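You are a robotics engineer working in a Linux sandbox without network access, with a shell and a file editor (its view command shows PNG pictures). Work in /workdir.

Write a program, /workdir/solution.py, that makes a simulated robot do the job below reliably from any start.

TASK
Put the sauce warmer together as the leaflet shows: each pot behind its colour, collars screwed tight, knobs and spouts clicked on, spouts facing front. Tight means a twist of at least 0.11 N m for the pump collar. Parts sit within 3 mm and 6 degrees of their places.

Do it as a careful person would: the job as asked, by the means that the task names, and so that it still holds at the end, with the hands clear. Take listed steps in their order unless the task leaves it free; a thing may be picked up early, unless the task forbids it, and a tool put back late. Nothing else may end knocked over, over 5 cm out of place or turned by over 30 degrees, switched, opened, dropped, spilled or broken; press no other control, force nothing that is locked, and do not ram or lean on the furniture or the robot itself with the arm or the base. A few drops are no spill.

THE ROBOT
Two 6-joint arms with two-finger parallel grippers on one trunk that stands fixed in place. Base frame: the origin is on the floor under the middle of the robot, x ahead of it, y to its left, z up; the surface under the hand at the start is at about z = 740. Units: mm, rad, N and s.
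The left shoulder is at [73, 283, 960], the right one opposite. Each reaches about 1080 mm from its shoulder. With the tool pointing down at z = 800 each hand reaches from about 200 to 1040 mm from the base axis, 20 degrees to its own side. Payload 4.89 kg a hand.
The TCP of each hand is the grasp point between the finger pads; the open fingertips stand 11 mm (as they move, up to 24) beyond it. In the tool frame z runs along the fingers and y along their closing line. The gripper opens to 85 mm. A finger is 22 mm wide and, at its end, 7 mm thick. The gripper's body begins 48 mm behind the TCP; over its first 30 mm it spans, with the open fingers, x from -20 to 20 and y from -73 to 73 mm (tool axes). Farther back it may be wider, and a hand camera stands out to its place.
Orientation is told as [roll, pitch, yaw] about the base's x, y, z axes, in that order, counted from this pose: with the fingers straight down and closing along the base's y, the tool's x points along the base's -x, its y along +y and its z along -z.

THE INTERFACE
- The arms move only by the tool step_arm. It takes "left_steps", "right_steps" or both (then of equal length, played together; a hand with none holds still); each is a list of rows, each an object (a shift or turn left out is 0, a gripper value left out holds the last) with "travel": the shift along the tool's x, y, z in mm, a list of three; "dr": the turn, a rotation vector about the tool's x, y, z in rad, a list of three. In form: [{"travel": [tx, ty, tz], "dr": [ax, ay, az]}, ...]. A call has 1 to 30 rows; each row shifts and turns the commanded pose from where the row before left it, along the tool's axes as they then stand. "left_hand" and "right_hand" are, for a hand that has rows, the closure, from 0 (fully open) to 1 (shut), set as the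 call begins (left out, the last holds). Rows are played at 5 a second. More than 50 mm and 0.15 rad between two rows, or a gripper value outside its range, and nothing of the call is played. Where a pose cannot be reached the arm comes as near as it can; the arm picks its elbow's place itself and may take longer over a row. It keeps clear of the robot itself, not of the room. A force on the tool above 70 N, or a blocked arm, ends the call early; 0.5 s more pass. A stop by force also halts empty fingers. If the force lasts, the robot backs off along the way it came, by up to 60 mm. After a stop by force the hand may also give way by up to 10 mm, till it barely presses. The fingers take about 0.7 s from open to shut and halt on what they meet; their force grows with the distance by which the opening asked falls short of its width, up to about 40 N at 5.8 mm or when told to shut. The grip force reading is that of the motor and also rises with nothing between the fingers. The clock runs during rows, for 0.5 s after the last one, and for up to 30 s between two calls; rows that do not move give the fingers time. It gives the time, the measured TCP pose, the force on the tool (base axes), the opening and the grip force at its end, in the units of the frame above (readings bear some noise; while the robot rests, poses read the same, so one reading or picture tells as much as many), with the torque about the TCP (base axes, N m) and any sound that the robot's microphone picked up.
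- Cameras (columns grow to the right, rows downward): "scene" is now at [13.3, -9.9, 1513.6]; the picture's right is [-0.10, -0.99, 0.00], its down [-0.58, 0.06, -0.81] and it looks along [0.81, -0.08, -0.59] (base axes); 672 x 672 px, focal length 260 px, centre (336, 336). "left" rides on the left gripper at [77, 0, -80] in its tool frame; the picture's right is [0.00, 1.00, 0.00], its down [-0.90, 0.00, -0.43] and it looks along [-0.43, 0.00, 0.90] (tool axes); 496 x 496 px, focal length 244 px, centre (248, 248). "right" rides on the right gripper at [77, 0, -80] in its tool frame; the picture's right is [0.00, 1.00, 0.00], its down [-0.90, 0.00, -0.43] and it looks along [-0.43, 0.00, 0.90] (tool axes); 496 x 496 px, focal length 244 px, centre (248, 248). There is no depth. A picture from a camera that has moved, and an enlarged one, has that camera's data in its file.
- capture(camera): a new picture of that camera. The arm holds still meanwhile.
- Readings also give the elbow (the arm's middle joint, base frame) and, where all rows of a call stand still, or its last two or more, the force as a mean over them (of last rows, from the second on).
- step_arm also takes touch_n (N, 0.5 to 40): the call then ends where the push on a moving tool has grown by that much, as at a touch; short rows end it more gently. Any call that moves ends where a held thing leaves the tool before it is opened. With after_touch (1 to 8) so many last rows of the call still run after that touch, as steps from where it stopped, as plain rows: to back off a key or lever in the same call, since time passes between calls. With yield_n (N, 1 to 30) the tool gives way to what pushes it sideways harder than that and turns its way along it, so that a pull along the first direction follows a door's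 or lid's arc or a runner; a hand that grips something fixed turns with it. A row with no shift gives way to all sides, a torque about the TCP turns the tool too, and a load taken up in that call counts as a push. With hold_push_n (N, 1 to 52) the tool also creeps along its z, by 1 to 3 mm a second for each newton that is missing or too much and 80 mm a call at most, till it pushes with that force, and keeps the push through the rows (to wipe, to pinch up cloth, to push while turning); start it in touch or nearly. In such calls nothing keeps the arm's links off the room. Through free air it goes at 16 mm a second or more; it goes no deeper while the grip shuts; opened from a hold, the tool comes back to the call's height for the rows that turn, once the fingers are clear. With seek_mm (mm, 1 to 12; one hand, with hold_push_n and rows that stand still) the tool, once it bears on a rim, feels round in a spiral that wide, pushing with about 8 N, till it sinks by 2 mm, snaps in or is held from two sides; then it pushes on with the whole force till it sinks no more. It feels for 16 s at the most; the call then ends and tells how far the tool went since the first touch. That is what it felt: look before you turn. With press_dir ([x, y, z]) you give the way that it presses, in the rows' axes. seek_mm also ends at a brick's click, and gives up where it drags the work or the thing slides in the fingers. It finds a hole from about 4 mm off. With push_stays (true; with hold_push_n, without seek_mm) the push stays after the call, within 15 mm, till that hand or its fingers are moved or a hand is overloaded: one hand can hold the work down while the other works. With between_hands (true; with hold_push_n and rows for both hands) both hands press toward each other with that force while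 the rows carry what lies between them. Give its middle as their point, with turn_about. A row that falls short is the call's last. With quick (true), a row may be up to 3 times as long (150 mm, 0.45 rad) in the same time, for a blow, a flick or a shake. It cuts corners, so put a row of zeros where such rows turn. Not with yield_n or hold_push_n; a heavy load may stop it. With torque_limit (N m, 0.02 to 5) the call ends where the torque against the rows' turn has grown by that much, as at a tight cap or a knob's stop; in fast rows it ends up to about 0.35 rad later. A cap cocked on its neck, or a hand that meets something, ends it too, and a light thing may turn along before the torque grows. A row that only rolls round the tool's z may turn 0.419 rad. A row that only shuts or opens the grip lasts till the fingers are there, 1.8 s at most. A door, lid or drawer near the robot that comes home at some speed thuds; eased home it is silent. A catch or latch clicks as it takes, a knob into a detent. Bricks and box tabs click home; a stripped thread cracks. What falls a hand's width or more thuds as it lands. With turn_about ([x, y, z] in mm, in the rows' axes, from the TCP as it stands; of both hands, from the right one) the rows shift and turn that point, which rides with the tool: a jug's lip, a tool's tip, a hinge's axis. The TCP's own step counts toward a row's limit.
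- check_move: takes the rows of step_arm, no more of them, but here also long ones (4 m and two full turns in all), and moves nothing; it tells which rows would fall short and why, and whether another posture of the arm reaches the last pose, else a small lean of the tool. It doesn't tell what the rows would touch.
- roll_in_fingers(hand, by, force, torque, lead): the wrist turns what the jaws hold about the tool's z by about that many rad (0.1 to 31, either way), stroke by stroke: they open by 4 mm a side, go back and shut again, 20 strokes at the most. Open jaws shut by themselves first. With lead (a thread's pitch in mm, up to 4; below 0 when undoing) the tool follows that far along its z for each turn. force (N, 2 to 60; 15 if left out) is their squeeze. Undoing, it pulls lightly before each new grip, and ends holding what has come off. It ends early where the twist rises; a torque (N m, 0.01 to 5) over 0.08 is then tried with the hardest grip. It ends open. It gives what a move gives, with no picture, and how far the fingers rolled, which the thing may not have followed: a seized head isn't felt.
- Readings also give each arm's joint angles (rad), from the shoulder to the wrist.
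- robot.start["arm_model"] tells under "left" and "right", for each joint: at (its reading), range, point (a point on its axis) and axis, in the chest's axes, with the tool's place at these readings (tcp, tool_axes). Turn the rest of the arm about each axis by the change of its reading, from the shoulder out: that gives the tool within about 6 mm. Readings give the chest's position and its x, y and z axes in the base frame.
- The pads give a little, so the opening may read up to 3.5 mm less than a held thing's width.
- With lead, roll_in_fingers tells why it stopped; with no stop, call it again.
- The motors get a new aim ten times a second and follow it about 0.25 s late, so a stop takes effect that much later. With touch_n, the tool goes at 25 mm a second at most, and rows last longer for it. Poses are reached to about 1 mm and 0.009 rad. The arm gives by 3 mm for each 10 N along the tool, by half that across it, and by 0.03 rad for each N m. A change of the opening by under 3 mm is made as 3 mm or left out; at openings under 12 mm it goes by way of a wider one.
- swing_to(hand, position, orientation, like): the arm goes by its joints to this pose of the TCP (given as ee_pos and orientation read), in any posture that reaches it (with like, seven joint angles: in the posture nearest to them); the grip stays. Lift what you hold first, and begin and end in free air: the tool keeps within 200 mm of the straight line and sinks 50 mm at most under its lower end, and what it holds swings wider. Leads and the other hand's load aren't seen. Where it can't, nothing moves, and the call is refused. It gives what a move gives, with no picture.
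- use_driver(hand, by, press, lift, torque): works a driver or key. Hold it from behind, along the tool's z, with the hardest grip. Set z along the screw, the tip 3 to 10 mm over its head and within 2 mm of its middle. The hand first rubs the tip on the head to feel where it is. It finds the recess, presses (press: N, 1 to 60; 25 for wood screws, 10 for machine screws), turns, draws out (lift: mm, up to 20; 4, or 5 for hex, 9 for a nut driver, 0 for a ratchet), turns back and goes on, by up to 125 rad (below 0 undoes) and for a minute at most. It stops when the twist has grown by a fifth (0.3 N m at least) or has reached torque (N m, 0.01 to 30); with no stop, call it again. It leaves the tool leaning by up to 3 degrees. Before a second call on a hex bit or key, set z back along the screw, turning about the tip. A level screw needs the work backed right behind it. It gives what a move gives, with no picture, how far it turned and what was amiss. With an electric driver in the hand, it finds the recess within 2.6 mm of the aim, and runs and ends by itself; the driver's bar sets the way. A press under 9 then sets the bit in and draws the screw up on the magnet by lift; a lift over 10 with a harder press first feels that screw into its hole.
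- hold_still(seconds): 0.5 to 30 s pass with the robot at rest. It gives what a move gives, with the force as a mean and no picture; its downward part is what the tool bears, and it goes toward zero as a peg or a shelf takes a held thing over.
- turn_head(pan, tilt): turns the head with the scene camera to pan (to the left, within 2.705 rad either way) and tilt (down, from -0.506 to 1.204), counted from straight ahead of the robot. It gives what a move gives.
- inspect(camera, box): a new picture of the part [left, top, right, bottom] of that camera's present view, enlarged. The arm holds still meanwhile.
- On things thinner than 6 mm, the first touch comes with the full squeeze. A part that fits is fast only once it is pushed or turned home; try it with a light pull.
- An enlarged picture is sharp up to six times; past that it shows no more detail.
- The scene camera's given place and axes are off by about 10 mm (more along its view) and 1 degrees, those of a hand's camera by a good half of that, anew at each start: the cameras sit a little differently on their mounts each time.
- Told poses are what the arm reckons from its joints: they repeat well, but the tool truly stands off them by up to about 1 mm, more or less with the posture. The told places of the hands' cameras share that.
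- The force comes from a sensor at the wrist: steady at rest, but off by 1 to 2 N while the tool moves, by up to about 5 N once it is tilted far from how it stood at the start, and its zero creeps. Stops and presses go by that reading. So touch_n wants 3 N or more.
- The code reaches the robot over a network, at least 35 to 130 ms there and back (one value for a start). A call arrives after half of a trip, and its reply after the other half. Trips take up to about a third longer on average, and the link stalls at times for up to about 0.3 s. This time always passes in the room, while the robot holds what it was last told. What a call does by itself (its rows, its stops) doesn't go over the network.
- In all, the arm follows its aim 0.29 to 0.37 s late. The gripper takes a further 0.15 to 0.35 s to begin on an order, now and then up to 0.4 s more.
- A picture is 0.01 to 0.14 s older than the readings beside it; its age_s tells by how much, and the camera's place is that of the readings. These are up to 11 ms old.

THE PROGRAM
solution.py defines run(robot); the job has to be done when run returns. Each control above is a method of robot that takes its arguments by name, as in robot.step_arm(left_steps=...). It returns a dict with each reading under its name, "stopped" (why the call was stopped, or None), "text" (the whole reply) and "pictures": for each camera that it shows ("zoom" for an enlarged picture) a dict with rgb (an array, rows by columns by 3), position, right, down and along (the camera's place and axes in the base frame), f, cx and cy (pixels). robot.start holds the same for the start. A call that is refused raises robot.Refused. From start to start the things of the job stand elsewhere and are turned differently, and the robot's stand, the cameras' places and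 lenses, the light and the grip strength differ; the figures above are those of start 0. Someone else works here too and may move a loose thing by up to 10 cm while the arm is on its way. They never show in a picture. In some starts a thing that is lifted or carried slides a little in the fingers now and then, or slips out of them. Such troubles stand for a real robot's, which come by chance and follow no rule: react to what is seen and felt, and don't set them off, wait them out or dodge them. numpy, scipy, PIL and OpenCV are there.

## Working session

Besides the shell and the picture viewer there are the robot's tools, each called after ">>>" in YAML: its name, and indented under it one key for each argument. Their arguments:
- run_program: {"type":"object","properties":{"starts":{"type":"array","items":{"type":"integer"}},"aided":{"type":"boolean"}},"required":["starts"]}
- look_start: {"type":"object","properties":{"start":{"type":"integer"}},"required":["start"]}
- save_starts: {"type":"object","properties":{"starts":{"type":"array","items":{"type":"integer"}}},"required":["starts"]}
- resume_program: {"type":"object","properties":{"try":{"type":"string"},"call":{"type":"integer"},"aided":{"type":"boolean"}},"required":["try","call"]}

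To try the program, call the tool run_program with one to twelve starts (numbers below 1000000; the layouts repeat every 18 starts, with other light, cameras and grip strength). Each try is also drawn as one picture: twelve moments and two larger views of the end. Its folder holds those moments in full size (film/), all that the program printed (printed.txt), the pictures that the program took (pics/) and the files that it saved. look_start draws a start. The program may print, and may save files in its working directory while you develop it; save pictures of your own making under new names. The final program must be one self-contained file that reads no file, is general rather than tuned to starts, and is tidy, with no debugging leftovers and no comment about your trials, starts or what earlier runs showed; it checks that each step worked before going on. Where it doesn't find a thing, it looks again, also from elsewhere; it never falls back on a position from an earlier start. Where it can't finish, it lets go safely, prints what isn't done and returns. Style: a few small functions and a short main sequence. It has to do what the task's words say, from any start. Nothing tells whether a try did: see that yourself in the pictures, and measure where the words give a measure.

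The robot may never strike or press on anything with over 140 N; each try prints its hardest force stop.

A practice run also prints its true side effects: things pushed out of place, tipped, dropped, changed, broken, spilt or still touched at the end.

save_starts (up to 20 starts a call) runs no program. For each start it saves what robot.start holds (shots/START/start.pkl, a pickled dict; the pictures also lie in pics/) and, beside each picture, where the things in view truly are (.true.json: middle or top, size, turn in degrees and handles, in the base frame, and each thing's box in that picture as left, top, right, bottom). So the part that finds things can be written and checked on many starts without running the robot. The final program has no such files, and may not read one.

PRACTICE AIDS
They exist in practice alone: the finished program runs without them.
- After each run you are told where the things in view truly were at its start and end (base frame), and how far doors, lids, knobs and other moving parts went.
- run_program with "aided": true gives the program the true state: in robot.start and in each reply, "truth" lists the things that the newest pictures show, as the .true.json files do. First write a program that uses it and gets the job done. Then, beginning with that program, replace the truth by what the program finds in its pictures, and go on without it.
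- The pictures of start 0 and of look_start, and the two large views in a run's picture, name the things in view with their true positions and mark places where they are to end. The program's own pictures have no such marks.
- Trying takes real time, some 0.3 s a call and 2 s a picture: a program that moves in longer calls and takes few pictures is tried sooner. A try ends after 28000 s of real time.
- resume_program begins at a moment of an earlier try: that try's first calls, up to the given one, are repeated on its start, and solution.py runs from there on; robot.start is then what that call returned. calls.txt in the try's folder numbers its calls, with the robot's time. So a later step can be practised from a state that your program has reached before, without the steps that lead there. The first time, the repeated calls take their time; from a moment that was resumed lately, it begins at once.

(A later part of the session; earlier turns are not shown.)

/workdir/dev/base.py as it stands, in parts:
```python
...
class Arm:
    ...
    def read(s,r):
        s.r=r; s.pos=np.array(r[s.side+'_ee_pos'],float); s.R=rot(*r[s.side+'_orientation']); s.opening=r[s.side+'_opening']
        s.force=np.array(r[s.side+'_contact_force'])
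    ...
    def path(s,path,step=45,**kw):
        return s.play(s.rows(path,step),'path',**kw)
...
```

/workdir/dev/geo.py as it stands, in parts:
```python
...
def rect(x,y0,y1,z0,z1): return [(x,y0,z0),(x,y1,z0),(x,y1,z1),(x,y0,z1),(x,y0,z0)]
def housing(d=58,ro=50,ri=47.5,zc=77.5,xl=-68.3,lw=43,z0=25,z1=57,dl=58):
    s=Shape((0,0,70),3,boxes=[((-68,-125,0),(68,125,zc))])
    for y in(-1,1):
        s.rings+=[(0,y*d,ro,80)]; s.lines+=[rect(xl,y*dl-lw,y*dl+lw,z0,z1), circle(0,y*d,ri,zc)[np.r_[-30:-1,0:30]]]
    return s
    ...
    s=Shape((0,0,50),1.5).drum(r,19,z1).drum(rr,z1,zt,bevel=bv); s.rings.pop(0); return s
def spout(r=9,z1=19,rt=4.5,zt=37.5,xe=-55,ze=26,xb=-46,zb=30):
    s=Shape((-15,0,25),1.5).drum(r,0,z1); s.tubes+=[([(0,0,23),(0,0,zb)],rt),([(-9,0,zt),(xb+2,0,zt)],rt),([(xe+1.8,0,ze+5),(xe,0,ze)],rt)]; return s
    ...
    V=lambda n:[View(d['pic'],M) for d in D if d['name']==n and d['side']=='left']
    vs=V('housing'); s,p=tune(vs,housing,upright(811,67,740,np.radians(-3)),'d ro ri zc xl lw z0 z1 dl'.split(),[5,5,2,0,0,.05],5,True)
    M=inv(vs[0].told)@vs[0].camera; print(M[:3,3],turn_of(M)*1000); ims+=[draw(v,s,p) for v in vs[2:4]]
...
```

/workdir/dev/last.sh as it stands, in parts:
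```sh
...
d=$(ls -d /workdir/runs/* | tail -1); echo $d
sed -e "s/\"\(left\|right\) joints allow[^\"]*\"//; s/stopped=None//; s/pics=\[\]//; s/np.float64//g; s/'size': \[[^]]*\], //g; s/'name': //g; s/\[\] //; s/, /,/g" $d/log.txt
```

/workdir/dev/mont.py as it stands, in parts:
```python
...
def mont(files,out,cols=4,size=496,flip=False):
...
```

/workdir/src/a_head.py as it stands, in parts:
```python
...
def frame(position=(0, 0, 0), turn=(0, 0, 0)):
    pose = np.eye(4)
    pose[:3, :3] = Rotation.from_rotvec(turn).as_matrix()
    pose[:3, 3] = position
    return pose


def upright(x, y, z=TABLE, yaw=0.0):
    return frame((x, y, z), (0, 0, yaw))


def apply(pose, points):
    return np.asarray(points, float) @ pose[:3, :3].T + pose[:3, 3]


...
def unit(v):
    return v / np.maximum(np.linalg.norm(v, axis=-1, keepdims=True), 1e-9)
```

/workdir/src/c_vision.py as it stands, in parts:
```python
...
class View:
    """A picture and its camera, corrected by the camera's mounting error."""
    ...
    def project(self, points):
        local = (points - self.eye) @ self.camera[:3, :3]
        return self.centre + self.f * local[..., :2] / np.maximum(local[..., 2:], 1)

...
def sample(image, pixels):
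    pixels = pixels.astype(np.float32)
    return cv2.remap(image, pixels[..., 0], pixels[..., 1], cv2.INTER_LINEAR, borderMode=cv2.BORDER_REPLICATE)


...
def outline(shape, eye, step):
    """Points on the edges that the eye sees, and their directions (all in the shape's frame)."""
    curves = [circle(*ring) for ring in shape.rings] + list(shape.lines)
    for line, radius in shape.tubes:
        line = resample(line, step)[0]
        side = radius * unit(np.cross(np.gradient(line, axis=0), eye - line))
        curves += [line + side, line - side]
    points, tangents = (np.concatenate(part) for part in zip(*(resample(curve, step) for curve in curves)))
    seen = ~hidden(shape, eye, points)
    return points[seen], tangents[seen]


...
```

View /workdir/start0/pics/000_scene.png

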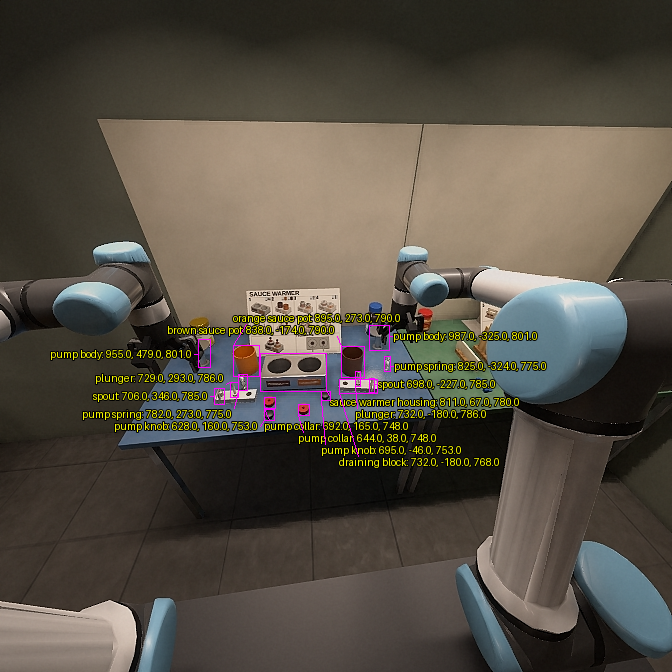

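View /workdir/dev/m.png

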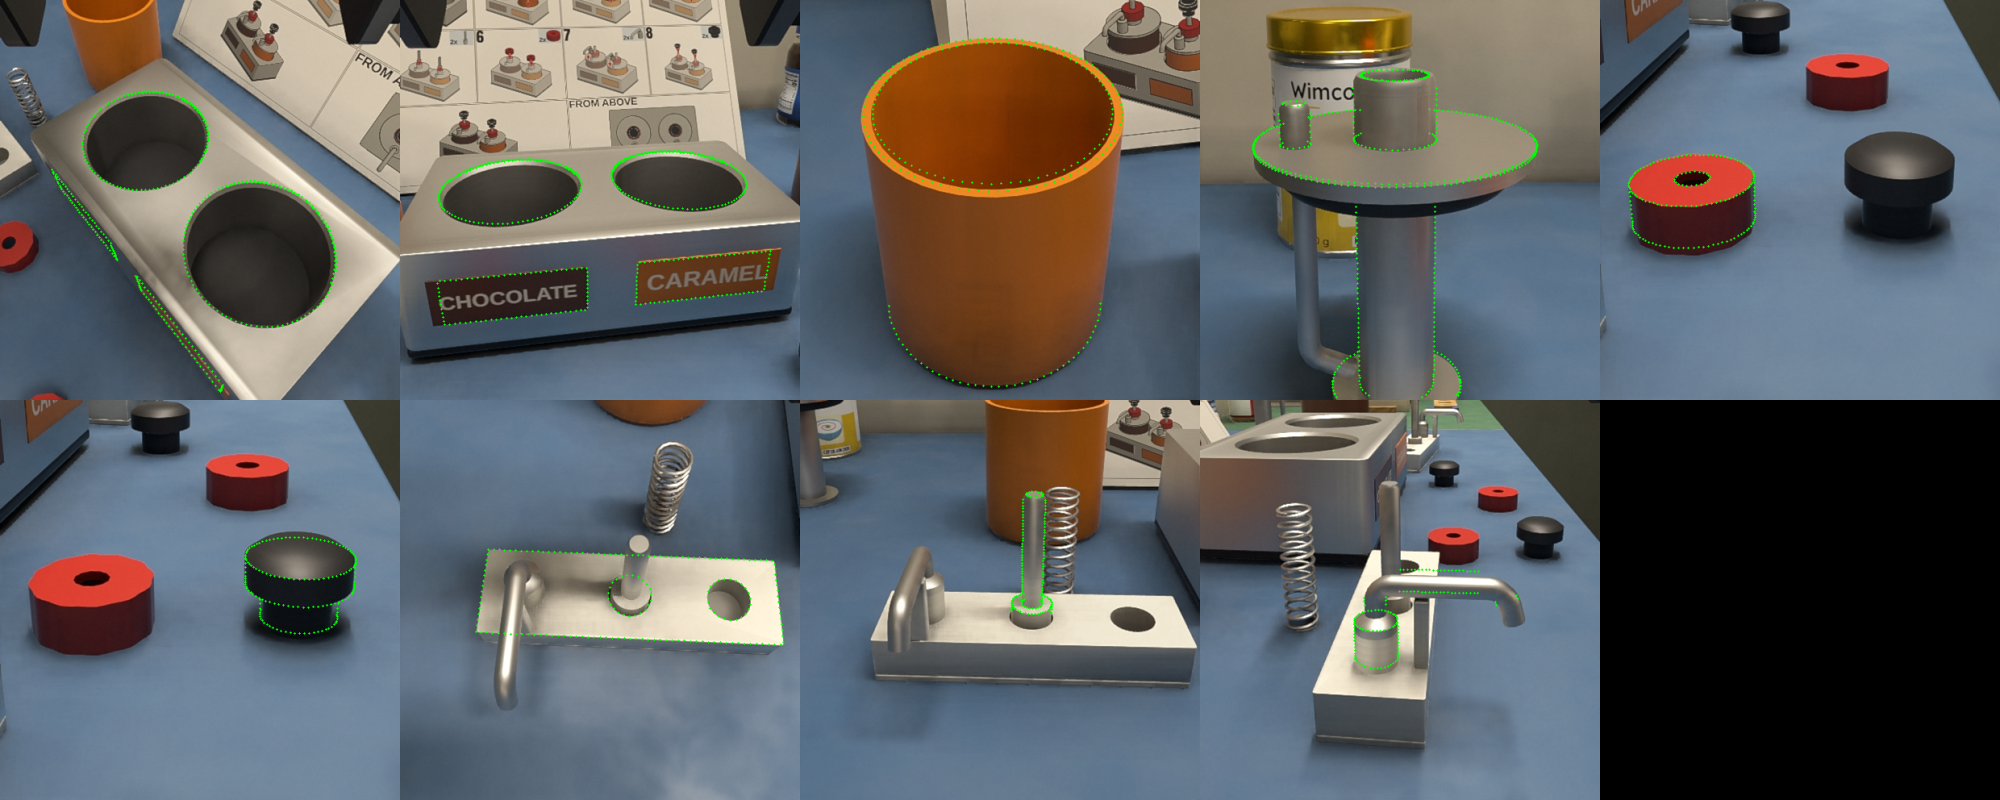

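```bash
cd /workdir && cat dev/mont.py dev/e9.py dev/e8.py; python3 -c "
import pickle,json
D=pickle.load(open('runs/010_start0/data.pkl','rb'))
for d in D: print(d['side'],d['name'],d['pic']['rgb'].shape,round(d['pic']['f']),d['pic']['position'])
t=json.load(open('shots/0/pics/000_scene.true.json')) if False else None
"; ls shots/0 shots/0/pics
```

```text
import sys,glob,cv2,numpy as np
def mont(files,out,cols=4,size=496,flip=False):
    ims=[]
    for f in files:
        im=cv2.imread(f) if isinstance(f,str) else f
        if flip: im=im[::-1,::-1].copy()
        h,w=im.shape[:2]; k=size/max(h,w)
        im=cv2.resize(im,(int(w*k),int(h*k)),interpolation=cv2.INTER_AREA if k<1 else cv2.INTER_CUBIC)
        c=np.zeros((size,size,3),'u1'); c[:im.shape[0],:im.shape[1]]=im
        if isinstance(f,str): cv2.putText(c,f.split('/')[-1][:-4],(4,14),0,0.5,(0,255,255),1)
        ims.append(c)
    while len(ims)%cols: ims.append(np.zeros((size,size,3),'u1'))
    cv2.imwrite(out,np.vstack([np.hstack(ims[i:i+cols]) for i in range(0,len(ims),cols)]))
if __name__=='__main__':
    cols,size,flip=int(sys.argv[1]),int(sys.argv[2]),int(sys.argv[3])
    mont(sys.argv[4:],'/workdir/dev/m.png',cols,size,flip)
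PARK={'left':[380,600,1050],'right':[380,-600,1050]}
def run(robot):
    L,R=Arm(robot,'left'),Arm(robot,'right')
    a,b=L.rows([(PARK['left'],rot())]),R.rows([(PARK['right'],rot())]); n=max(len(a),len(b))
    robot.step_arm(left_steps=a+[{}]*(n-len(a)),right_steps=b+[{}]*(n-len(b)))
    r=robot.turn_head(pan=0.1,tilt=0.72)
    r=robot.capture(camera='scene'); p=r['pictures']['scene']; data=dict(full=p,truth=r['truth'],tiles=[])
    for x in (700,980):
        for y in (-340,-40,260,560):
            C=np.array([[x+i*165,y+j*175,z] for i in(-1,1) for j in(-1,1) for z in (740,850)])-p['position']
            u=p['cx']+p['f']*(C@p['right'])/(C@p['along']); v=p['cy']+p['f']*(C@p['down'])/(C@p['along'])
            r=robot.inspect(camera='scene',box=[int(u.min()),int(v.min()),int(u.max()+1),int(v.max()+1)])
            data['tiles'].append(((x,y),r['pictures']['zoom'])); data['truth']+=r['truth']
    pickle.dump(data,open('data.pkl','wb'))
PARK={'left':[380,600,1050],'right':[380,-600,1050]}
def run(robot):
    L,R=Arm(robot,'left'),Arm(robot,'right')
    data=[]
    def shot(A,name,P,yaw,t,dist,size,dirn=-0.3):
        Rm=tilted(yaw,t); al=Rm@np.array([dirn,0,np.sqrt(1-dirn**2)]); p=np.array(P,float)-al*dist-Rm@np.array([77,0,-80.])
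        quiet(A,[(np.r_[A.pos[:2],max(A.pos[2],930)],A.R),(np.r_[p[:2],max(p[2],930)],Rm),(p,Rm)])
        A.read(robot.hold_still(seconds=0.5)); data.append(dict(side=A.side,name=name,pic=A.zoom(P,size),pos=A.pos,R=A.R,P=P))
    quiet(R,[(PARK['right'],rot())])
    H=[811,67,810]
    for yaw,t,d,dn in [(-0.3,0.1,330,-0.3),(-1.4,0.0,280,-0.3),(0.8,0.2,300,-0.3),(-0.2,0.75,300,-0.3),(-0.3,0.1,260,-0.5),(-0.3,0.4,420,-0.1)]: shot(L,'housing',H,yaw,t,d,290,dn)
    for yaw,t in [(-1.0,0.1),(-0.2,0.5),(0.5,0.3)]: shot(L,'pot',[895,273,800],yaw,t,280,150)
    for yaw,t in [(-0.9,0.3),(0.0,0.9),(0.8,0.3),(0,0.3)]: shot(L,'body',[955,479,820],yaw,t,240,140)
    for yaw,t in [(-1.5,0.3),(-1.4,0.8),(1.0,0.3),(0,0.1)]: shot(L,'spring',[782,273,775],yaw,t,240,85)
    for yaw,t in [(-1.5,0.8),(0,0.7),(0,0),(-0.8,0.3)]: shot(L,'block',[725,310,780],yaw,t,250,190)
    for yaw,t in [(-1.5,0.8),(0,0.5),(1,0)]: shot(L,'knob',[660,162,752],yaw,t,240,125)
    shot(L,'leaflet',[1050,70,860],-0.3,0.8,450,560)
    shot(L,'leaflet',[1050,70,860],-0.9,0.8,400,560)
    quiet(L,[(np.r_[L.pos[:2],1000],L.R),(PARK['left'],rot())])
    for yaw,t,d,dn in [(0.4,0.1,330,-0.3),(1.5,0.0,280,-0.3),(-0.7,0.3,300,-0.3),(0.3,0.75,300,-0.3),(0.4,0.1,260,-0.5)]: shot(R,'housing',H,yaw,t,d,290,dn)
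    quiet(R,[(PARK['right'],rot())])
    data.append(dict(side='scene',name='all',pic=robot.capture(camera='scene')['pictures']['scene']))
    data.append(dict(side='scene',name='housing',pic=szoom(robot,H,330)['pictures']['zoom']))
    pickle.dump(data,open('data.pkl','wb'))
left housing (496, 496, 3) 560 [ 687.5  104.9 1113.1]
left housing (496, 496, 3) 474 [ 797.7  150.1 1076.8]
left housing (496, 496, 3) 508 [ 710.6  -37.4 1072.1]
left housing (496, 496, 3) 508 [556.1 117.3 958. ]
left housing (496, 496, 3) 441 [ 666.8  111.6 1019.7]
left housing (496, 496, 3) 675 [ 620.3  128.  1178.6]
left pot (496, 496, 3) 916 [ 836.2  365.5 1057.1]
left pot (496, 496, 3) 916 [697.9 311.8 994.4]
left pot (496, 496, 3) 916 [ 755.7  196.  1028.6]
left body (496, 496, 3) 840 [ 872.2  585.9 1018.2]
left body (496, 496, 3) 840 [731.9 479.4 906.2]
left body (496, 496, 3) 840 [ 861.3  380.9 1017.2]
left body (496, 496, 3) 840 [ 819.7  478.5 1017. ]
left spring (496, 496, 3) 1389 [772.8 408.5 972.7]
left spring (496, 496, 3) 1389 [747.  484.9 882.4]
left spring (496, 496, 3) 1389 [709.7 159.  972.9]
left spring (496, 496, 3) 1374 [688.6 272.1 995.2]
left block (496, 496, 3) 650 [711.1 533.3 893.7]
left block (496, 496, 3) 646 [514.5 310.2 914.3]
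left block (496, 496, 3) 646 [ 650.9  310.7 1017.9]
left block (496, 496, 3) 650 [627.3 411.8 986.2]
left knob (496, 496, 3) 937 [646.2 375.4 859.4]
left knob (496, 496, 3) 937 [487.7 161.7 916.7]
left knob (496, 496, 3) 944 [622.3 101.1 980.7]
left leaflet (496, 496, 3) 395 [ 666.5  189.2 1062. ]
left leaflet (496, 496, 3) 349 [ 829.5  348.8 1039.4]
right housing (496, 496, 3) 554 [ 692.7   17.4 1111.4]
right housing (496, 496, 3) 487 [ 778.9  -17.  1083. ]
right housing (496, 496, 3) 508 [ 681.   178.2 1057.6]
right housing (496, 496, 3) 508 [561.5  -9.4 958.4]
right housing (496, 496, 3) 443 [ 671.1    8.7 1021.1]
scene all (672, 672, 3) 260 [  13.3  -10.  1513.6]
scene housing (672, 672, 3) 2126 [  13.3  -10.  1513.6]
shots/0:
pics
start.pkl

shots/0/pics:
000_left.json
000_left.png
000_left.true.json
000_right.json
000_right.png
000_right.true.json
000_scene.json
000_scene.png
000_scene.true.json
```

```bash
cd /workdir && python3 - <<'E'
import pickle,sys
sys.path.insert(0,'dev'); from mont import mont
D=pickle.load(open('runs/010_start0/data.pkl','rb'))
g=lambda i:D[i]['pic']['rgb'][...,::-1].copy()
mont([g(i) for i in (0,2,30,13,14,16,24,25)],'dev/m.png',4,496,True)
E
```

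```text
(no output)
```

View /workdir/dev/m.png

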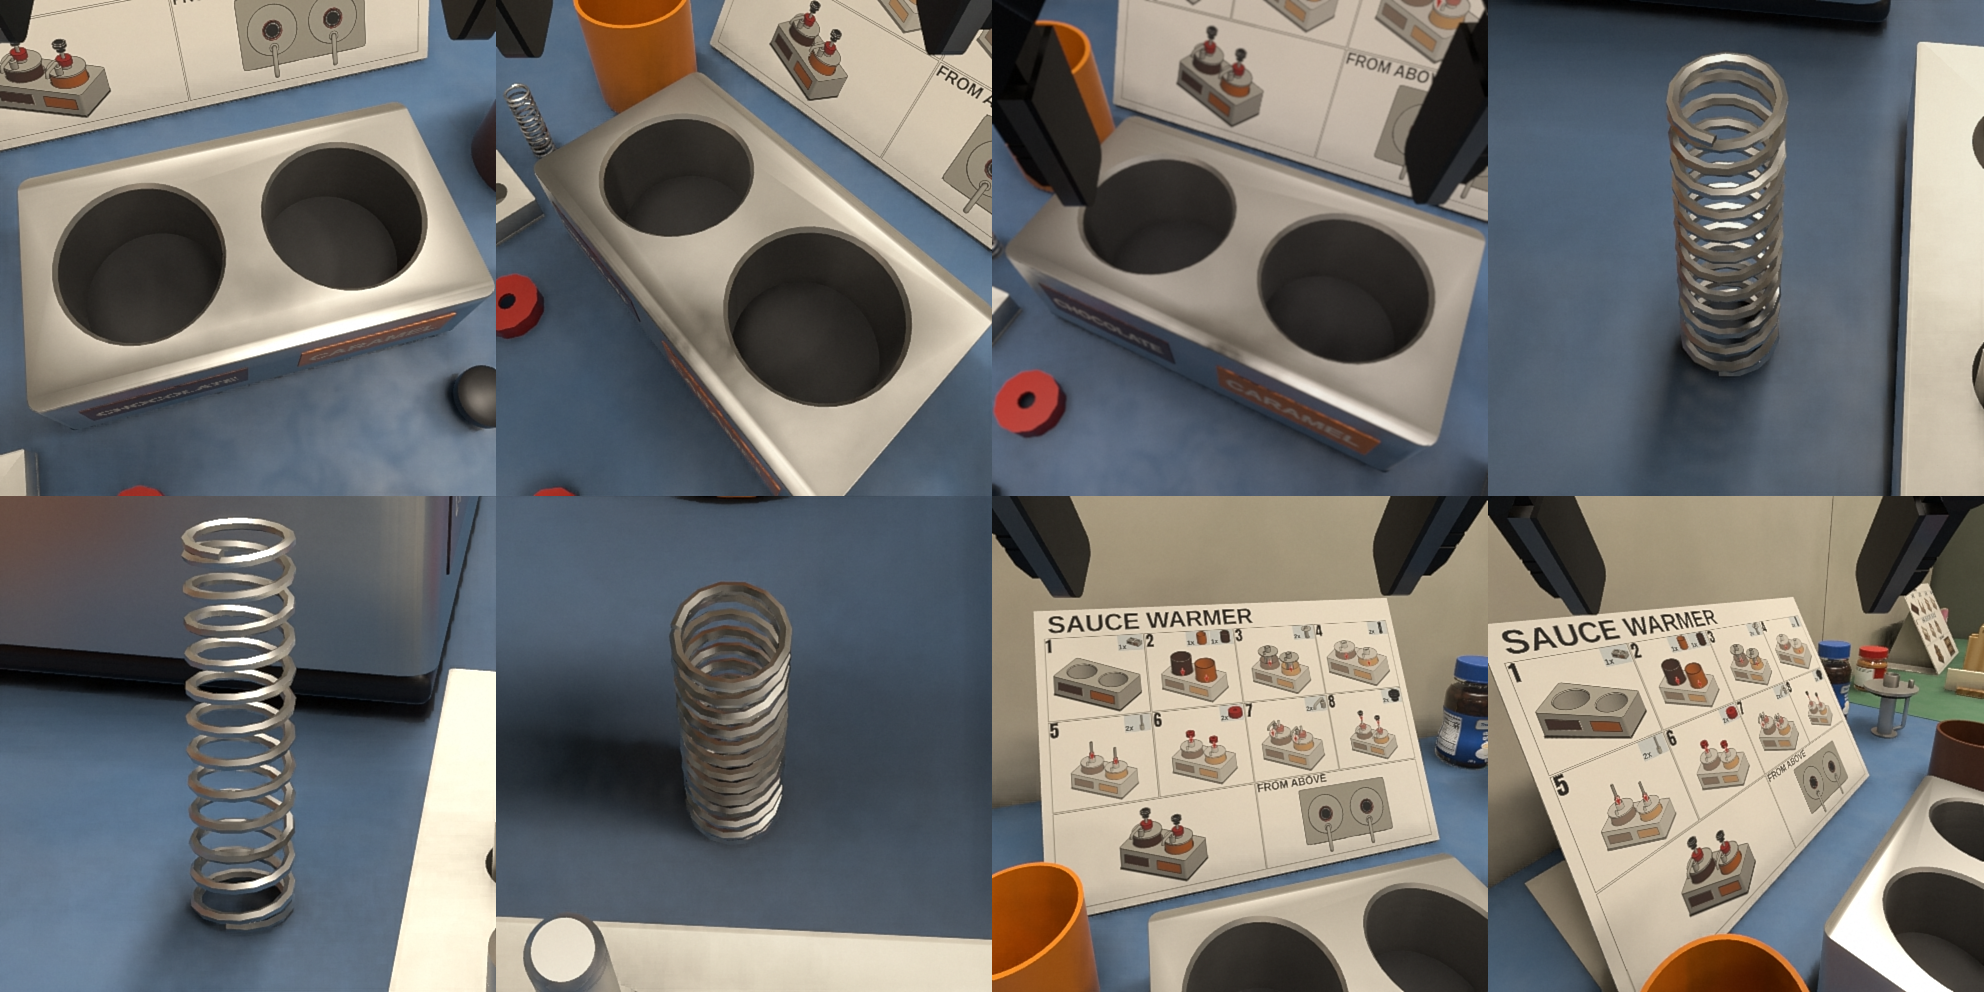

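```bash
cd /workdir && python3 - <<'E'
import re
s=open('src/c_vision.py').read()
s=s.replace("""        side = radius * unit(np.cross(np.gradient(line, axis=0), eye - line))
        curves += [line + side, line - side]
""","""        along = unit(np.gradient(line, axis=0))
        side = np.cross(along, eye - line)
        near = radius / np.linalg.norm(side, axis=1, keepdims=True).clip(radius)
        curves += [line + radius * (near * unit(np.cross(side, along)) + way * np.sqrt(1 - near ** 2) * unit(side))
                   for way in (1, -1)]
""")
open('src/c_vision.py','w').write(s)
E
cat > dev/rect.py <<'E'
exec(open('/workdir/dev/geo.py').read().split("if __name__")[0])
M=frame([-1.65,-3.01,-0.6],np.array([.28,1.67,-3.46])/1000)
vs=[View(d['pic'],M) for d in D if d['name']=='housing' and d['side']=='left']
P=upright(811,67,740,np.radians(-3)); ims=[]
for v in (vs[0],vs[1],vs[3]):
    y,x=np.meshgrid(np.arange(140,-140,-1/3),np.arange(80,-80,-1/3)); a=sample(v.rgb,v.project(apply(P,np.stack([x,y,x*0+80],-1))))
    y,z=np.meshgrid(np.arange(140,-140,-1/3),np.arange(90,-10,-1/3)); b=sample(v.rgb,v.project(apply(P,np.stack([y*0-68,y,z],-1))))
    im=np.vstack([a,b])[...,::-1].astype('u1').copy()
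    for k in range(0,840,30): cv2.line(im,(k,0),(k,780),(0,255,0) if k!=420 else (0,0,255),1) if k%60==0 else None
    for k in range(0,780,60): cv2.line(im,(0,k),(840,k),(0,255,0),1)
    ims.append(im)
cv2.imwrite('/workdir/dev/m.png',np.hstack([ims[0],ims[2]]))
E
python3 dev/rect.py
```

```text
(no output)
```

View /workdir/dev/m.png

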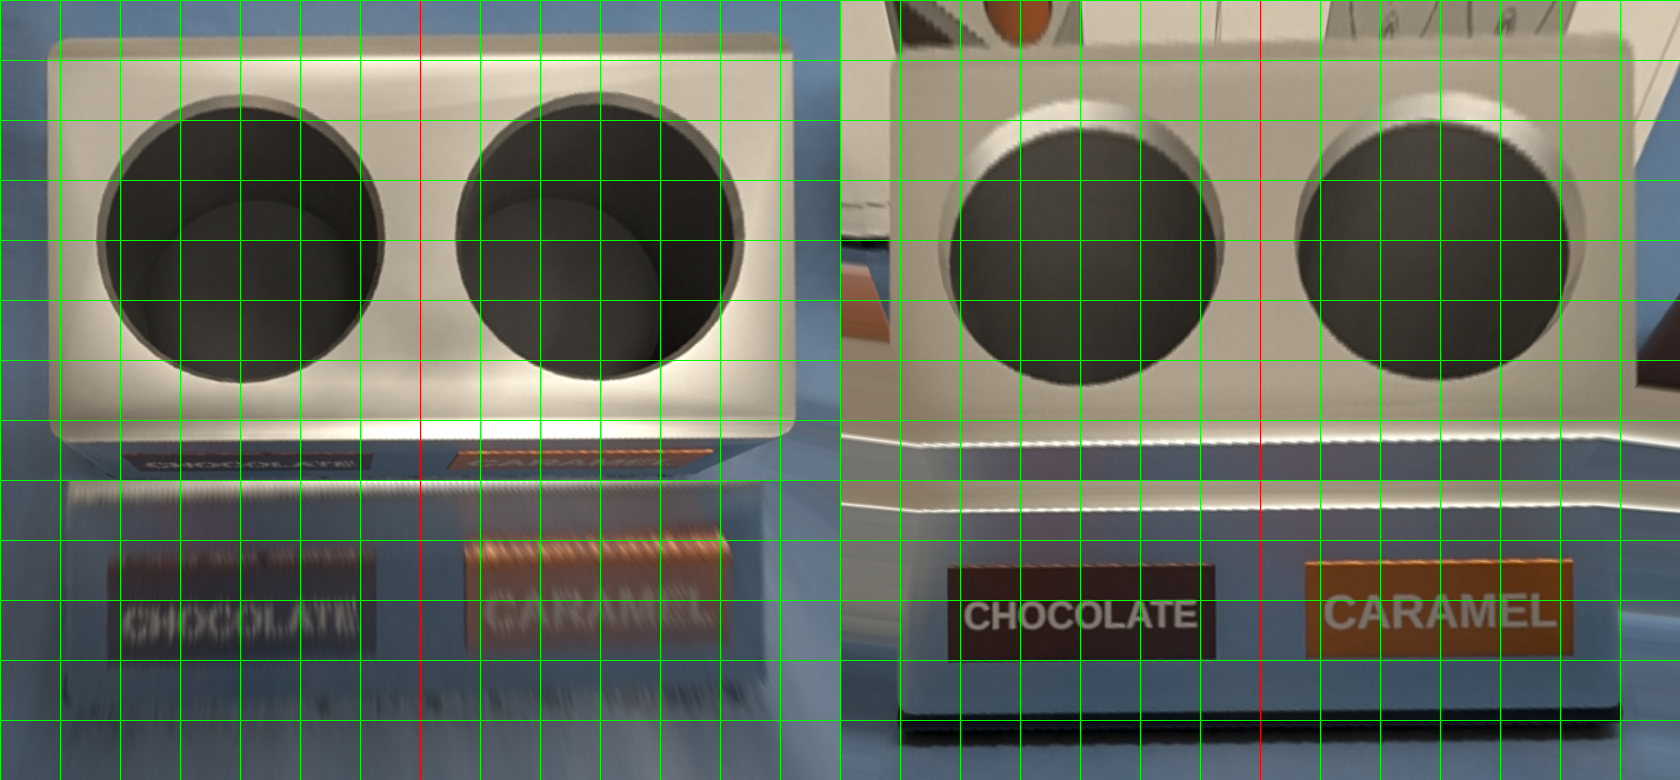

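```bash
cd /workdir && python3 - <<'E'
s=open('dev/geo.py').read()
s=s.replace("def housing(d=58,ro=50,ri=47.5,zc=77.5,xl=-68.3,lw=43,z0=25,z1=57,dl=58):","def housing(d=60,ro=48.3,ri=46,zc=77,xl=-67,lw=45,z0=30,z1=61,dl=60):")
s=s.replace("boxes=[((-68,-125,0),(68,125,zc))]","boxes=[((-66,-124,0),(66,124,zc))]")
s=s.replace("upright(811,67,740,np.radians(-3)),'d ro ri zc xl lw z0 z1 dl'.split(),[5,5,2,0,0,.05],5,True)","upright(811,67,740,np.radians(-2.5)),'d ro ri zc xl lw z0 z1 dl'.split(),[5,5,1,0,0,.05],2,True)")
s=s.replace("zt=37.5,xe=-55,ze=26","zt=35.5,xe=-58,ze=26")
open('dev/geo.py','w').write(s)
E
time python3 dev/geo.py
```

```text
housing {'d': 60.0, 'ro': 48.16, 'ri': 45.99, 'zc': 76.66, 'xl': -68.67, 'lw': 44.85, 'z0': 30.24, 'z1': 61.34, 'dl': 59.88} [812.4   66.88 739.6 ] -3.3 0.95
[-1.36 -3.63 -0.81] [-2.21 -0.89  7.15]
pot {'r': 44.92, 'ri': 41.57} [895.64 273.16 739.56] -0.4 0.9
body {'rl': 47.98, 'zl0': 93.88, 'zl1': 98.94, 'rn': 13.98, 'bv': 0.99, 'rb': 11.33, 'xn': -34.05, 'rp': 4.97, 'zp': 113.99, 'bp': 1.23, 'rf': 24.07, 'zf': 3.95, 'rbar': 13.96, 'zt': 121.97} [955.67 478.76 739.6 ] -78.4 0.9
collar {'r': 19.1, 'rh': 5.44, 'h': 16.05} [692.97 164.76 739.6 ] -0.5 0.94
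knob {'rs': 10.83, 'z0': 14.06, 'z1': 22.98, 'r': 16.95} [628.48 159.7  739.6 ] 1.3 0.92
block {'a': 22.12, 'b': 75.14, 'h': 23.93, 'd': 49.96, 'r': 10.75} [729.75 292.5  739.6 ] -2.6 0.91
plunger {'r': 9.82, 'z1': 28.09, 'rr': 5.0, 'bv': 1.18, 'zt': 84.95} [729.75 292.63 743.6 ] 2.9 0.86
spout {'r': 8.93, 'z1': 19.93, 'rt': 4.4, 'zt': 36.06, 'xe': -55.13} [732.08 344.53 763.6 ] -2.6 0.78
real	0m24.348s
user	0m28.539s
sys	0m0.110s
```

View /workdir/dev/m.png

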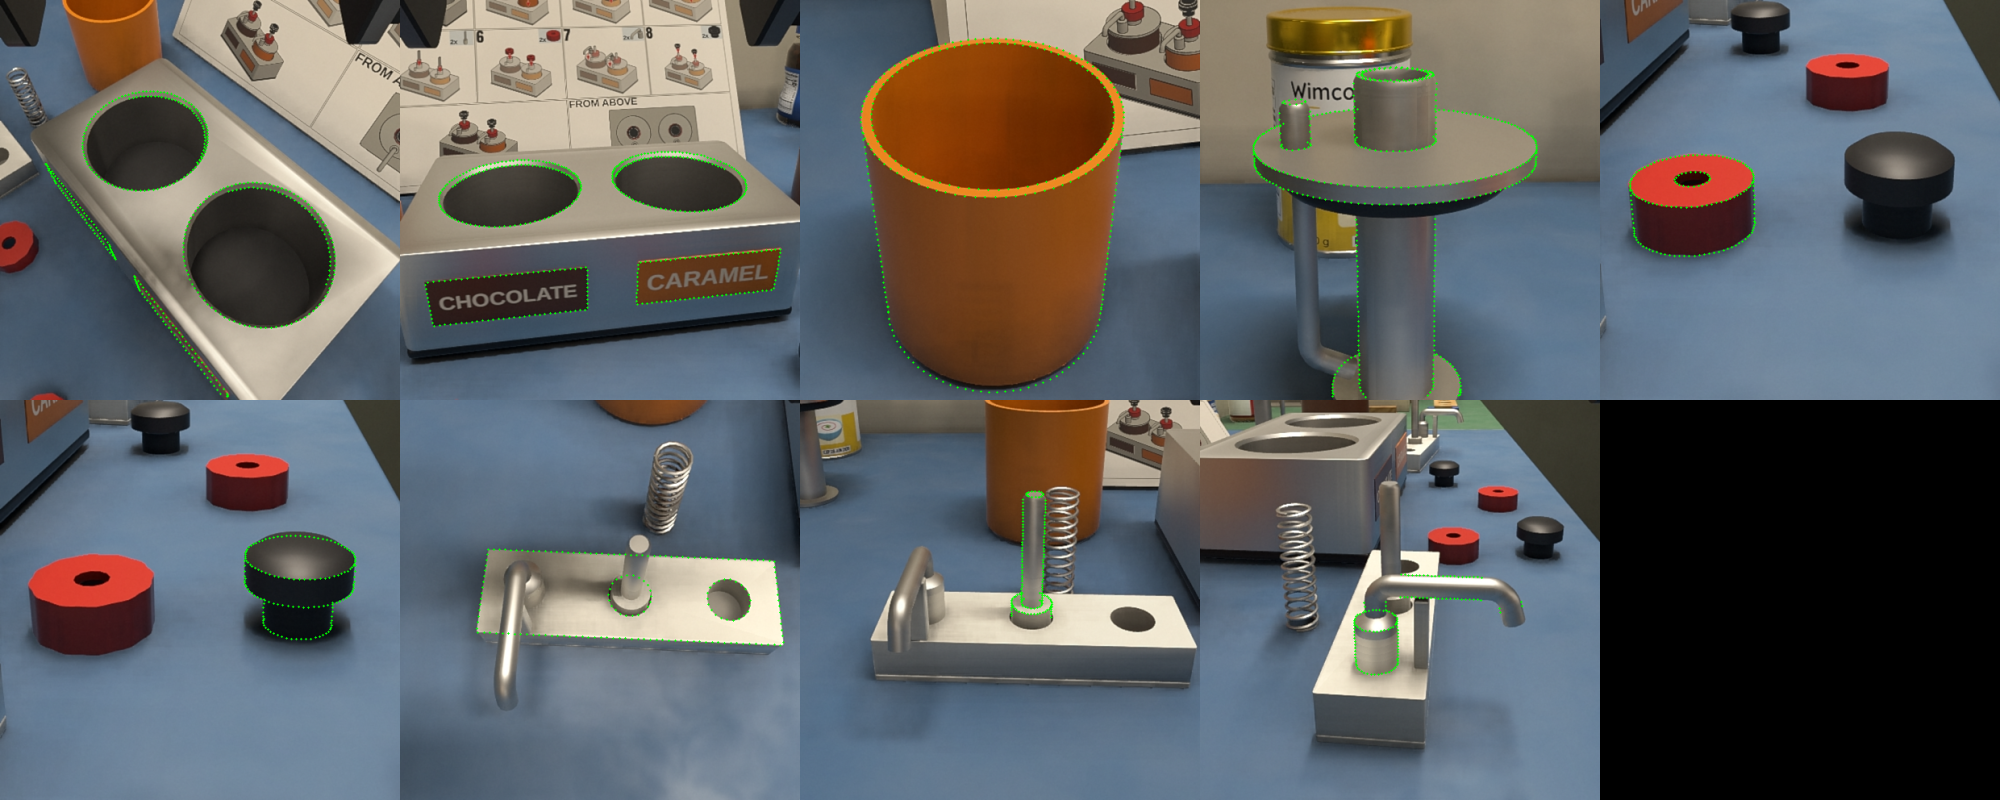

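```bash
cd /workdir
python3 - <<'E'
import pickle,sys,numpy as np,cv2
sys.path.insert(0,'dev'); from mont import mont
ims=[]
for s in range(18,27):
    D=pickle.load(open(f'runs/011_start{s}/data.pkl','rb'))
    sp={tuple(t['centre']) for t in D['truth'] if 'spring' in t['name']}
    for c in sp:
        (x,y),p=min(D['tiles'],key=lambda t:max(abs(t[0][0]-c[0]),abs(t[0][1]-c[1])))
        v=np.array(c)-p['position']; z=v@p['along']; u,w=p['cx']+p['f']*(v@p['right'])/z,p['cy']+p['f']*(v@p['down'])/z
        im=cv2.getRectSubPix(p['rgb'][...,::-1].copy(),(180,180),(u,w)); cv2.putText(im,f"{s} {c[0]:.0f},{c[1]:.0f} {p['f']/z:.2f}",(2,10),0,.35,(0,255,255)); ims.append(im)
mont(ims,'dev/m.png',6,320)
print(D['truth'][0])
E
```

```text
{'name': 'sauce warmer housing', 'centre': [814.0, 127.0, 780.0], 'size': [250.0, 136.0, 80.0], 'yaw': -87.0, 'tilt': 0, 'foot_top_z': [740.0, 820.0]}
```

View /workdir/dev/m.png

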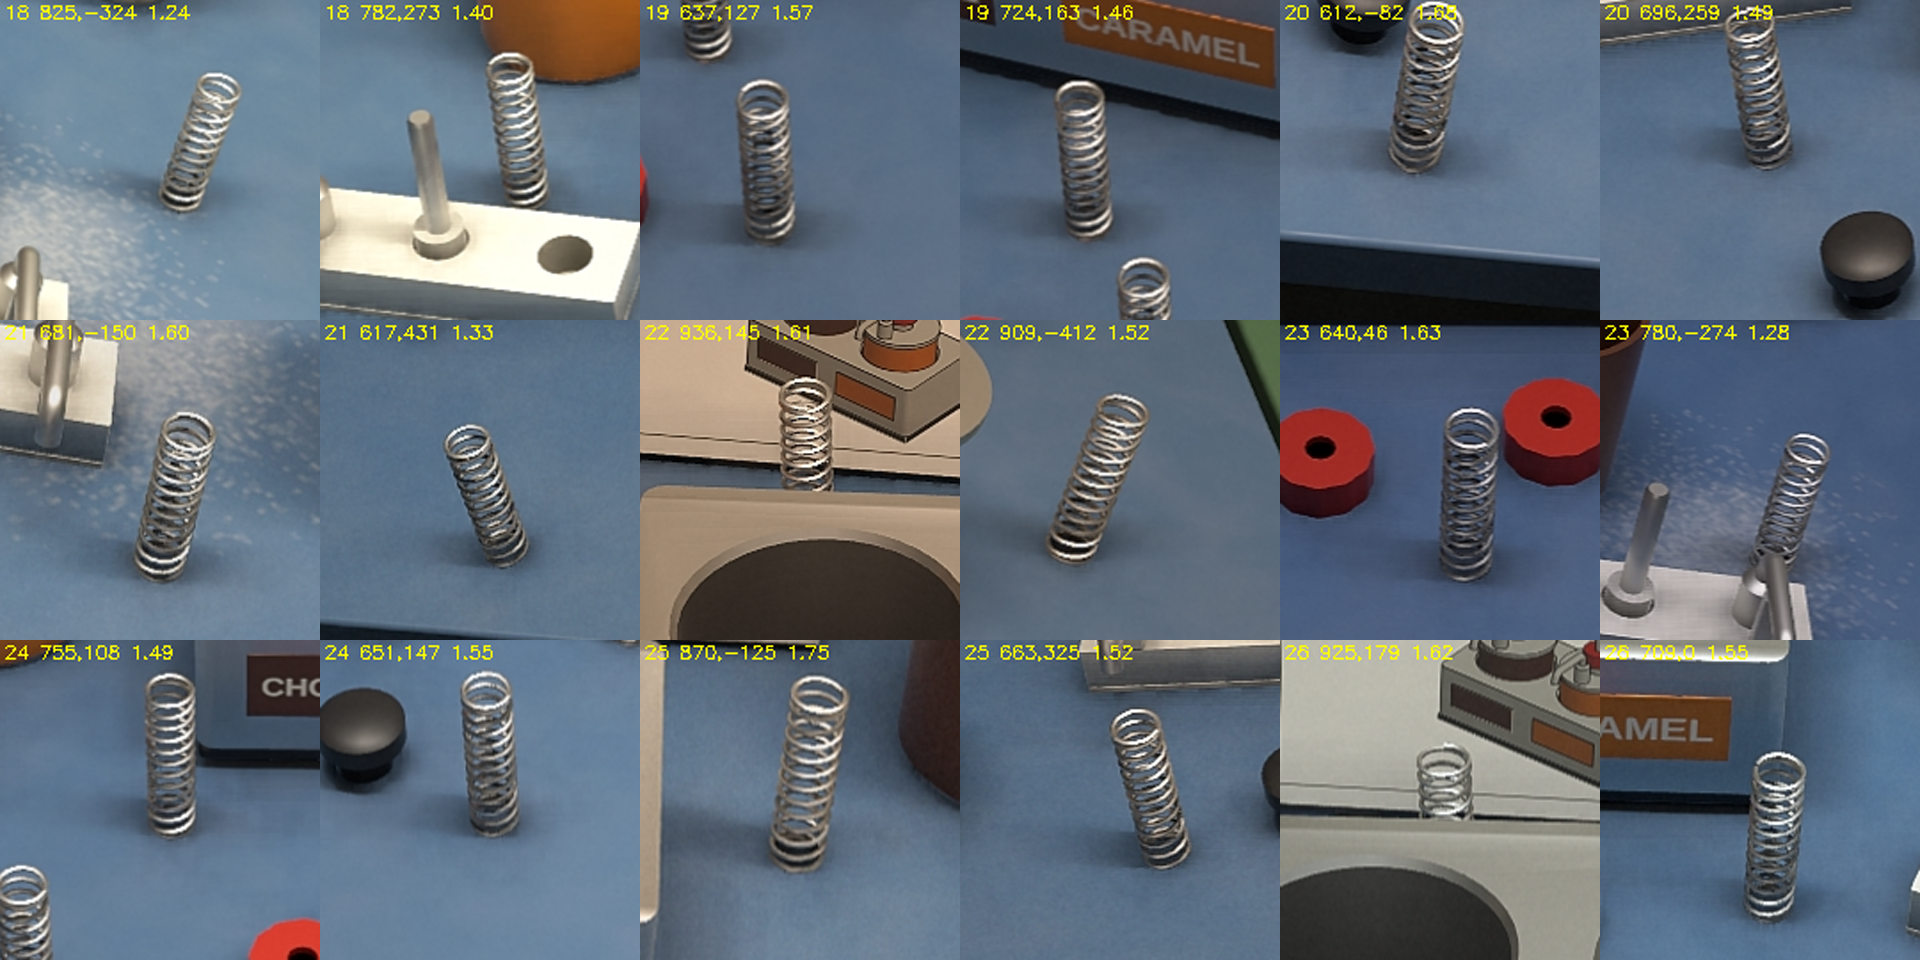

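```bash
cd /workdir && cat dev/e7.py; cut -c1-210 runs/009_start0/log.txt | sed -e 's/np.float64//g' | tail -62 | grep -v grip
```

```text
def run(robot):
    L,R=Arm(robot,'left'),Arm(robot,'right')
    L.read(robot.hold_still(seconds=0.5)); R.read(L.r)
    for tr,dr in [(0.04,0),(0.14,0),(0.3,0),(0,0.0004),(0,0.0014),(0,0.004)]:
        p,Rm=L.pos,L.R; L.read(robot.step_arm(left_steps=[{'travel':[0,tr,5],'dr':[dr,0,0]},{'travel':[0,tr,-5],'dr':[dr,0,0]}]*15)); log(tr*30,dr*30,np.round(L.pos-p,1),np.round(Rot.from_matrix(Rm.T@L.R).as_rotvec(),3))
    for A,S,yaw,W,by,t in [(L,[706,346],-93,np.array([815,125,880]),-92,0),(R,[698,-227],-100,np.array([808,9,880]),-94,0.25)]:
        a=np.radians(yaw+90); P=np.array(S)+25.5*np.array([np.cos(a),np.sin(a)]); a1=np.radians(by+90)
        R0,R1=tilted(a,t),tilted(a1,t)
        g=pick(A,[*P,772],R0,18,40,60); HT(A,['spout'],g); quiet(A,[(g+140*Z,R0)])
        N=W-35*np.array([np.cos(a1),np.sin(a1),0])
        g1=np.r_[N[:2],872+8+6]-tip(18)*R1[:,2]
        quiet(A,[(g1+30*Z,R1),(g1,R1)],30); HT(A,['spout','body'],W); A.zoom(A.pos-25*Z+25*A.R[:,0],110)
        down(A,25,step=2,touch_n=4); HT(A,['spout'],W)
        for f in (8,14,22,30):
            still(A,6,hold_push_n=f,press_dir=(A.R.T@-Z).tolist())
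            if 'click' in A.r['text']: break
        HT(A,['spout','body'],W)
        A.grip(40); quiet(A,[(A.pos+70*Z,A.R),(PARK[A.side],rot())]); T(robot,'spout',W,130)
    for A,P,W,t in [(L,[628,160],np.array([815,125.5,880]),0),(R,[695,-46],np.array([807.5,9,880]),0.25)]:
        R0,R1=tilted(head(A.side,P),t),tilted(head(A.side,W),t)
        g=pick(A,[*P,747],R0,34,56,190)
        g1=np.r_[W[:2],917+7+6]-tip(34)*R1[:,2]
        quiet(A,[(g1+10*Z,R1),(g1,R1)],30)
        b=T(robot,'plunger',W); c=T(robot,'knob',g1); A.go(A.pos+np.r_[b[:2]-c[:2],0],R1); A.zoom(A.pos-30*Z,110)
        down(A,25,step=2,touch_n=3); HT(A,['knob','plunger'],W)
        for f in (6,10,14,20,28):
            still(A,12,hold_push_n=f,press_dir=(A.R.T@-Z).tolist()); HT(A,['knob','plunger'],W)
            if 'click' in A.r['text']: break
        A.go(np.r_[A.pos[:2],g1[2]-18],A.R,step=5); HT(A,['knob','plunger'],W)
        A.grip(56); quiet(A,[(A.pos+70*Z,A.R),(PARK[A.side],rot())]); T(robot,'knob',W,130)
r still{'hold_push_n': 22, 'press_dir': [0.25224540863437794, -0.006773587751870487, 0.9676395880346376]} [766.5, 13.1, 888.5] [-1.7, -2.8, 21.7] 18.0 heard: snap
r still{'hold_push_n': 30, 'press_dir': [0.2570805518921551, -0.007731037360061862, 0.9663590538201432]} [766.8, 13.1, 883.1] [-1.5, -1.2, 27.1] 18.0 
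  T spout [747.0, 15.0, 878.0] -95.0 0 [857.0, 899.0] {}
  T body [807.0, 9.0, 819.0] -97.0 0 [758.0, 880.0] {}
  T spout [748.0, 15.0, 878.0] -95.0 0 [857.0, 899.0]
l go[628.0, 160.0, 770.2] [628.1, 160.1, 770.0] [-0.1, 0.1, 0.2] 56.0 
  T plunger [814.0, 126.0, 874.0] -102.0 0 [832.0, 917.0]
  T knob [815.0, 126.0, 936.0] -133.0 0 [923.0, 949.0]
l go[814.4, 125.8, 953.3] [814.3, 125.7, 953.2] [-0.2, -0.1, 0.0] 33.5 
l go[814.3, 125.7, 928.2] [814.5, 125.9, 936.3] [0.0, -0.3, 1.1] 33.5 stopped in row 11 (left hand): TOUCH
  T knob [814.0, 126.0, 919.0] -133.0 0 [906.0, 932.0] {}
  T plunger [814.0, 126.0, 874.0] -102.0 0 [832.0, 917.0] {}
l still{'hold_push_n': 6, 'press_dir': [0.0019999986666669333, -0.002999989500013025, 0.9999935000130418]} [814.7, 125.7, 935.9] [-0.1, -0.1, 5.7] 33.5 
  T knob [814.0, 126.0, 919.0] -133.0 0 [906.0, 932.0] {}
  T plunger [814.0, 126.0, 874.0] -102.0 0 [832.0, 917.0] {}
l still{'hold_push_n': 10, 'press_dir': [0.0029999955000020243, -0.002999982000032399, 0.9999910000269998]} [815.0, 125.9, 935.7] [-0.2, 0.2, 9.1] 33.5 
  T knob [815.0, 126.0, 919.0] -133.0 0 [906.0, 932.0] {}
  T plunger [815.0, 126.0, 874.0] -102.0 0 [831.0, 917.0] {}
l still{'hold_push_n': 14, 'press_dir': [0.0, 0.0, 1.0]} [814.9, 125.8, 935.5] [0.1, 0.2, 12.6] 33.5 
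  T knob [815.0, 126.0, 919.0] -133.0 0 [905.0, 932.0] {}
  T plunger [815.0, 125.0, 874.0] -102.0 0 [831.0, 916.0] {}
l still{'hold_push_n': 20, 'press_dir': [0.0019999986666669337, -0.0019999946666709335, 0.9999960000053336]} [815.0, 126.0, 934.5] [-0.8, -0.8, 19.6] 33.5 heard: snap
  T knob [815.0, 126.0, 917.0] -133.0 0 [904.0, 930.0] {}
  T plunger [815.0, 126.0, 874.0] -102.0 0 [831.0, 916.0] {}
l still{'hold_push_n': 28, 'press_dir': [0.003999989333341866, 0.0009999918333453415, 0.9999915000147082]} [815.1, 126.0, 934.3] [-1.2, -0.4, 28.4] 33.5 
  T knob [815.0, 126.0, 917.0] -133.0 0 [904.0, 930.0] {}
  T plunger [815.0, 126.0, 873.0] -102.0 0 [831.0, 916.0] {}
l go[815.1, 126.0, 935.2] [814.8, 125.4, 934.1] [-1.2, -0.3, 26.5] 33.5 
  T knob [815.0, 125.0, 917.0] -133.0 0 [904.0, 930.0] {}
  T plunger [815.0, 125.0, 873.0] -102.0 0 [831.0, 916.0] {}
  T knob [815.0, 125.0, 918.0] -133.0 0 [905.0, 931.0]
r go[690.1, -48.9, 769.5] [690.1, -48.9, 769.3] [0.3, -0.1, 0.1] 56.0 
  T plunger [806.0, 9.0, 874.0] -92.0 0 [832.0, 917.0]
  T knob [808.0, 9.0, 938.0] -79.0 1 [925.0, 951.0]
r go[800.9, 6.5, 954.2] [800.6, 6.7, 953.6] [0.5, 0.0, -0.2] 33.5 
r go[800.6, 6.7, 928.6] [801.4, 6.4, 935.9] [-0.4, -0.2, 1.1] 33.5 stopped in row 12 (right hand): TOUCH
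  T knob [806.0, 9.0, 919.0] -79.0 0 [906.0, 932.0] {}
  T plunger [806.0, 9.0, 874.0] -92.0 0 [832.0, 917.0] {}
r still{'hold_push_n': 6, 'press_dir': [0.24352634067370285, -1.3877787807814457e-17, 0.9698942836196508]} [801.3, 6.5, 935.4] [-0.3, -0.6, 6.6] 33.5 
  T knob [806.0, 10.0, 919.0] -79.0 0 [906.0, 932.0] {}
  T plunger [806.0, 9.0, 874.0] -92.0 0 [832.0, 917.0] {}
r still{'hold_push_n': 10, 'press_dir': [0.24934128799830768, 0.001936830061374975, 0.9684137394671033]} [801.5, 6.9, 935.2] [-0.3, -0.3, 9.8] 33.5 
  T knob [806.0, 10.0, 919.0] -79.0 0 [906.0, 932.0] {}
  T plunger [807.0, 10.0, 874.0] -92.0 0 [831.0, 916.0] {}
r still{'hold_push_n': 14, 'press_dir': [0.25030957884256927, 0.0019363304107996096, 0.9681639145125145]} [801.0, 6.6, 935.0] [0.1, 0.0, 13.2] 33.5 
  T knob [806.0, 9.0, 919.0] -79.0 0 [905.0, 932.0] {}
  T plunger [806.0, 9.0, 874.0] -92.0 0 [831.0, 916.0] {}
r still{'hold_push_n': 20, 'press_dir': [0.2532129456460957, 0.0019348198431002467, 0.9674086316698868]} [801.2, 6.7, 933.8] [0.1, -1.3, 19.5] 33.5 heard: snap
  T knob [806.0, 10.0, 917.0] -79.0 1 [904.0, 931.0] {}
  T plunger [807.0, 10.0, 874.0] -92.0 1 [831.0, 916.0] {}
r still{'hold_push_n': 28, 'press_dir': [0.2570805518921551, 0.00483192975757319, 0.9663778982849529]} [801.7, 6.9, 933.6] [-0.8, -1.4, 27.4] 33.5 
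  T knob [807.0, 10.0, 917.0] -79.0 0 [904.0, 930.0] {}
  T plunger [807.0, 10.0, 873.0] -92.0 0 [831.0, 916.0] {}
r go[801.7, 6.9, 934.5] [801.6, 6.3, 933.5] [-1.1, -0.2, 27.1] 33.5 
  T knob [807.0, 9.0, 917.0] -79.0 1 [904.0, 930.0] {}
  T plunger [807.0, 9.0, 873.0] -92.0 1 [831.0, 916.0] {}
  T knob [808.0, 9.0, 918.0] -79.0 0 [905.0, 931.0]
```

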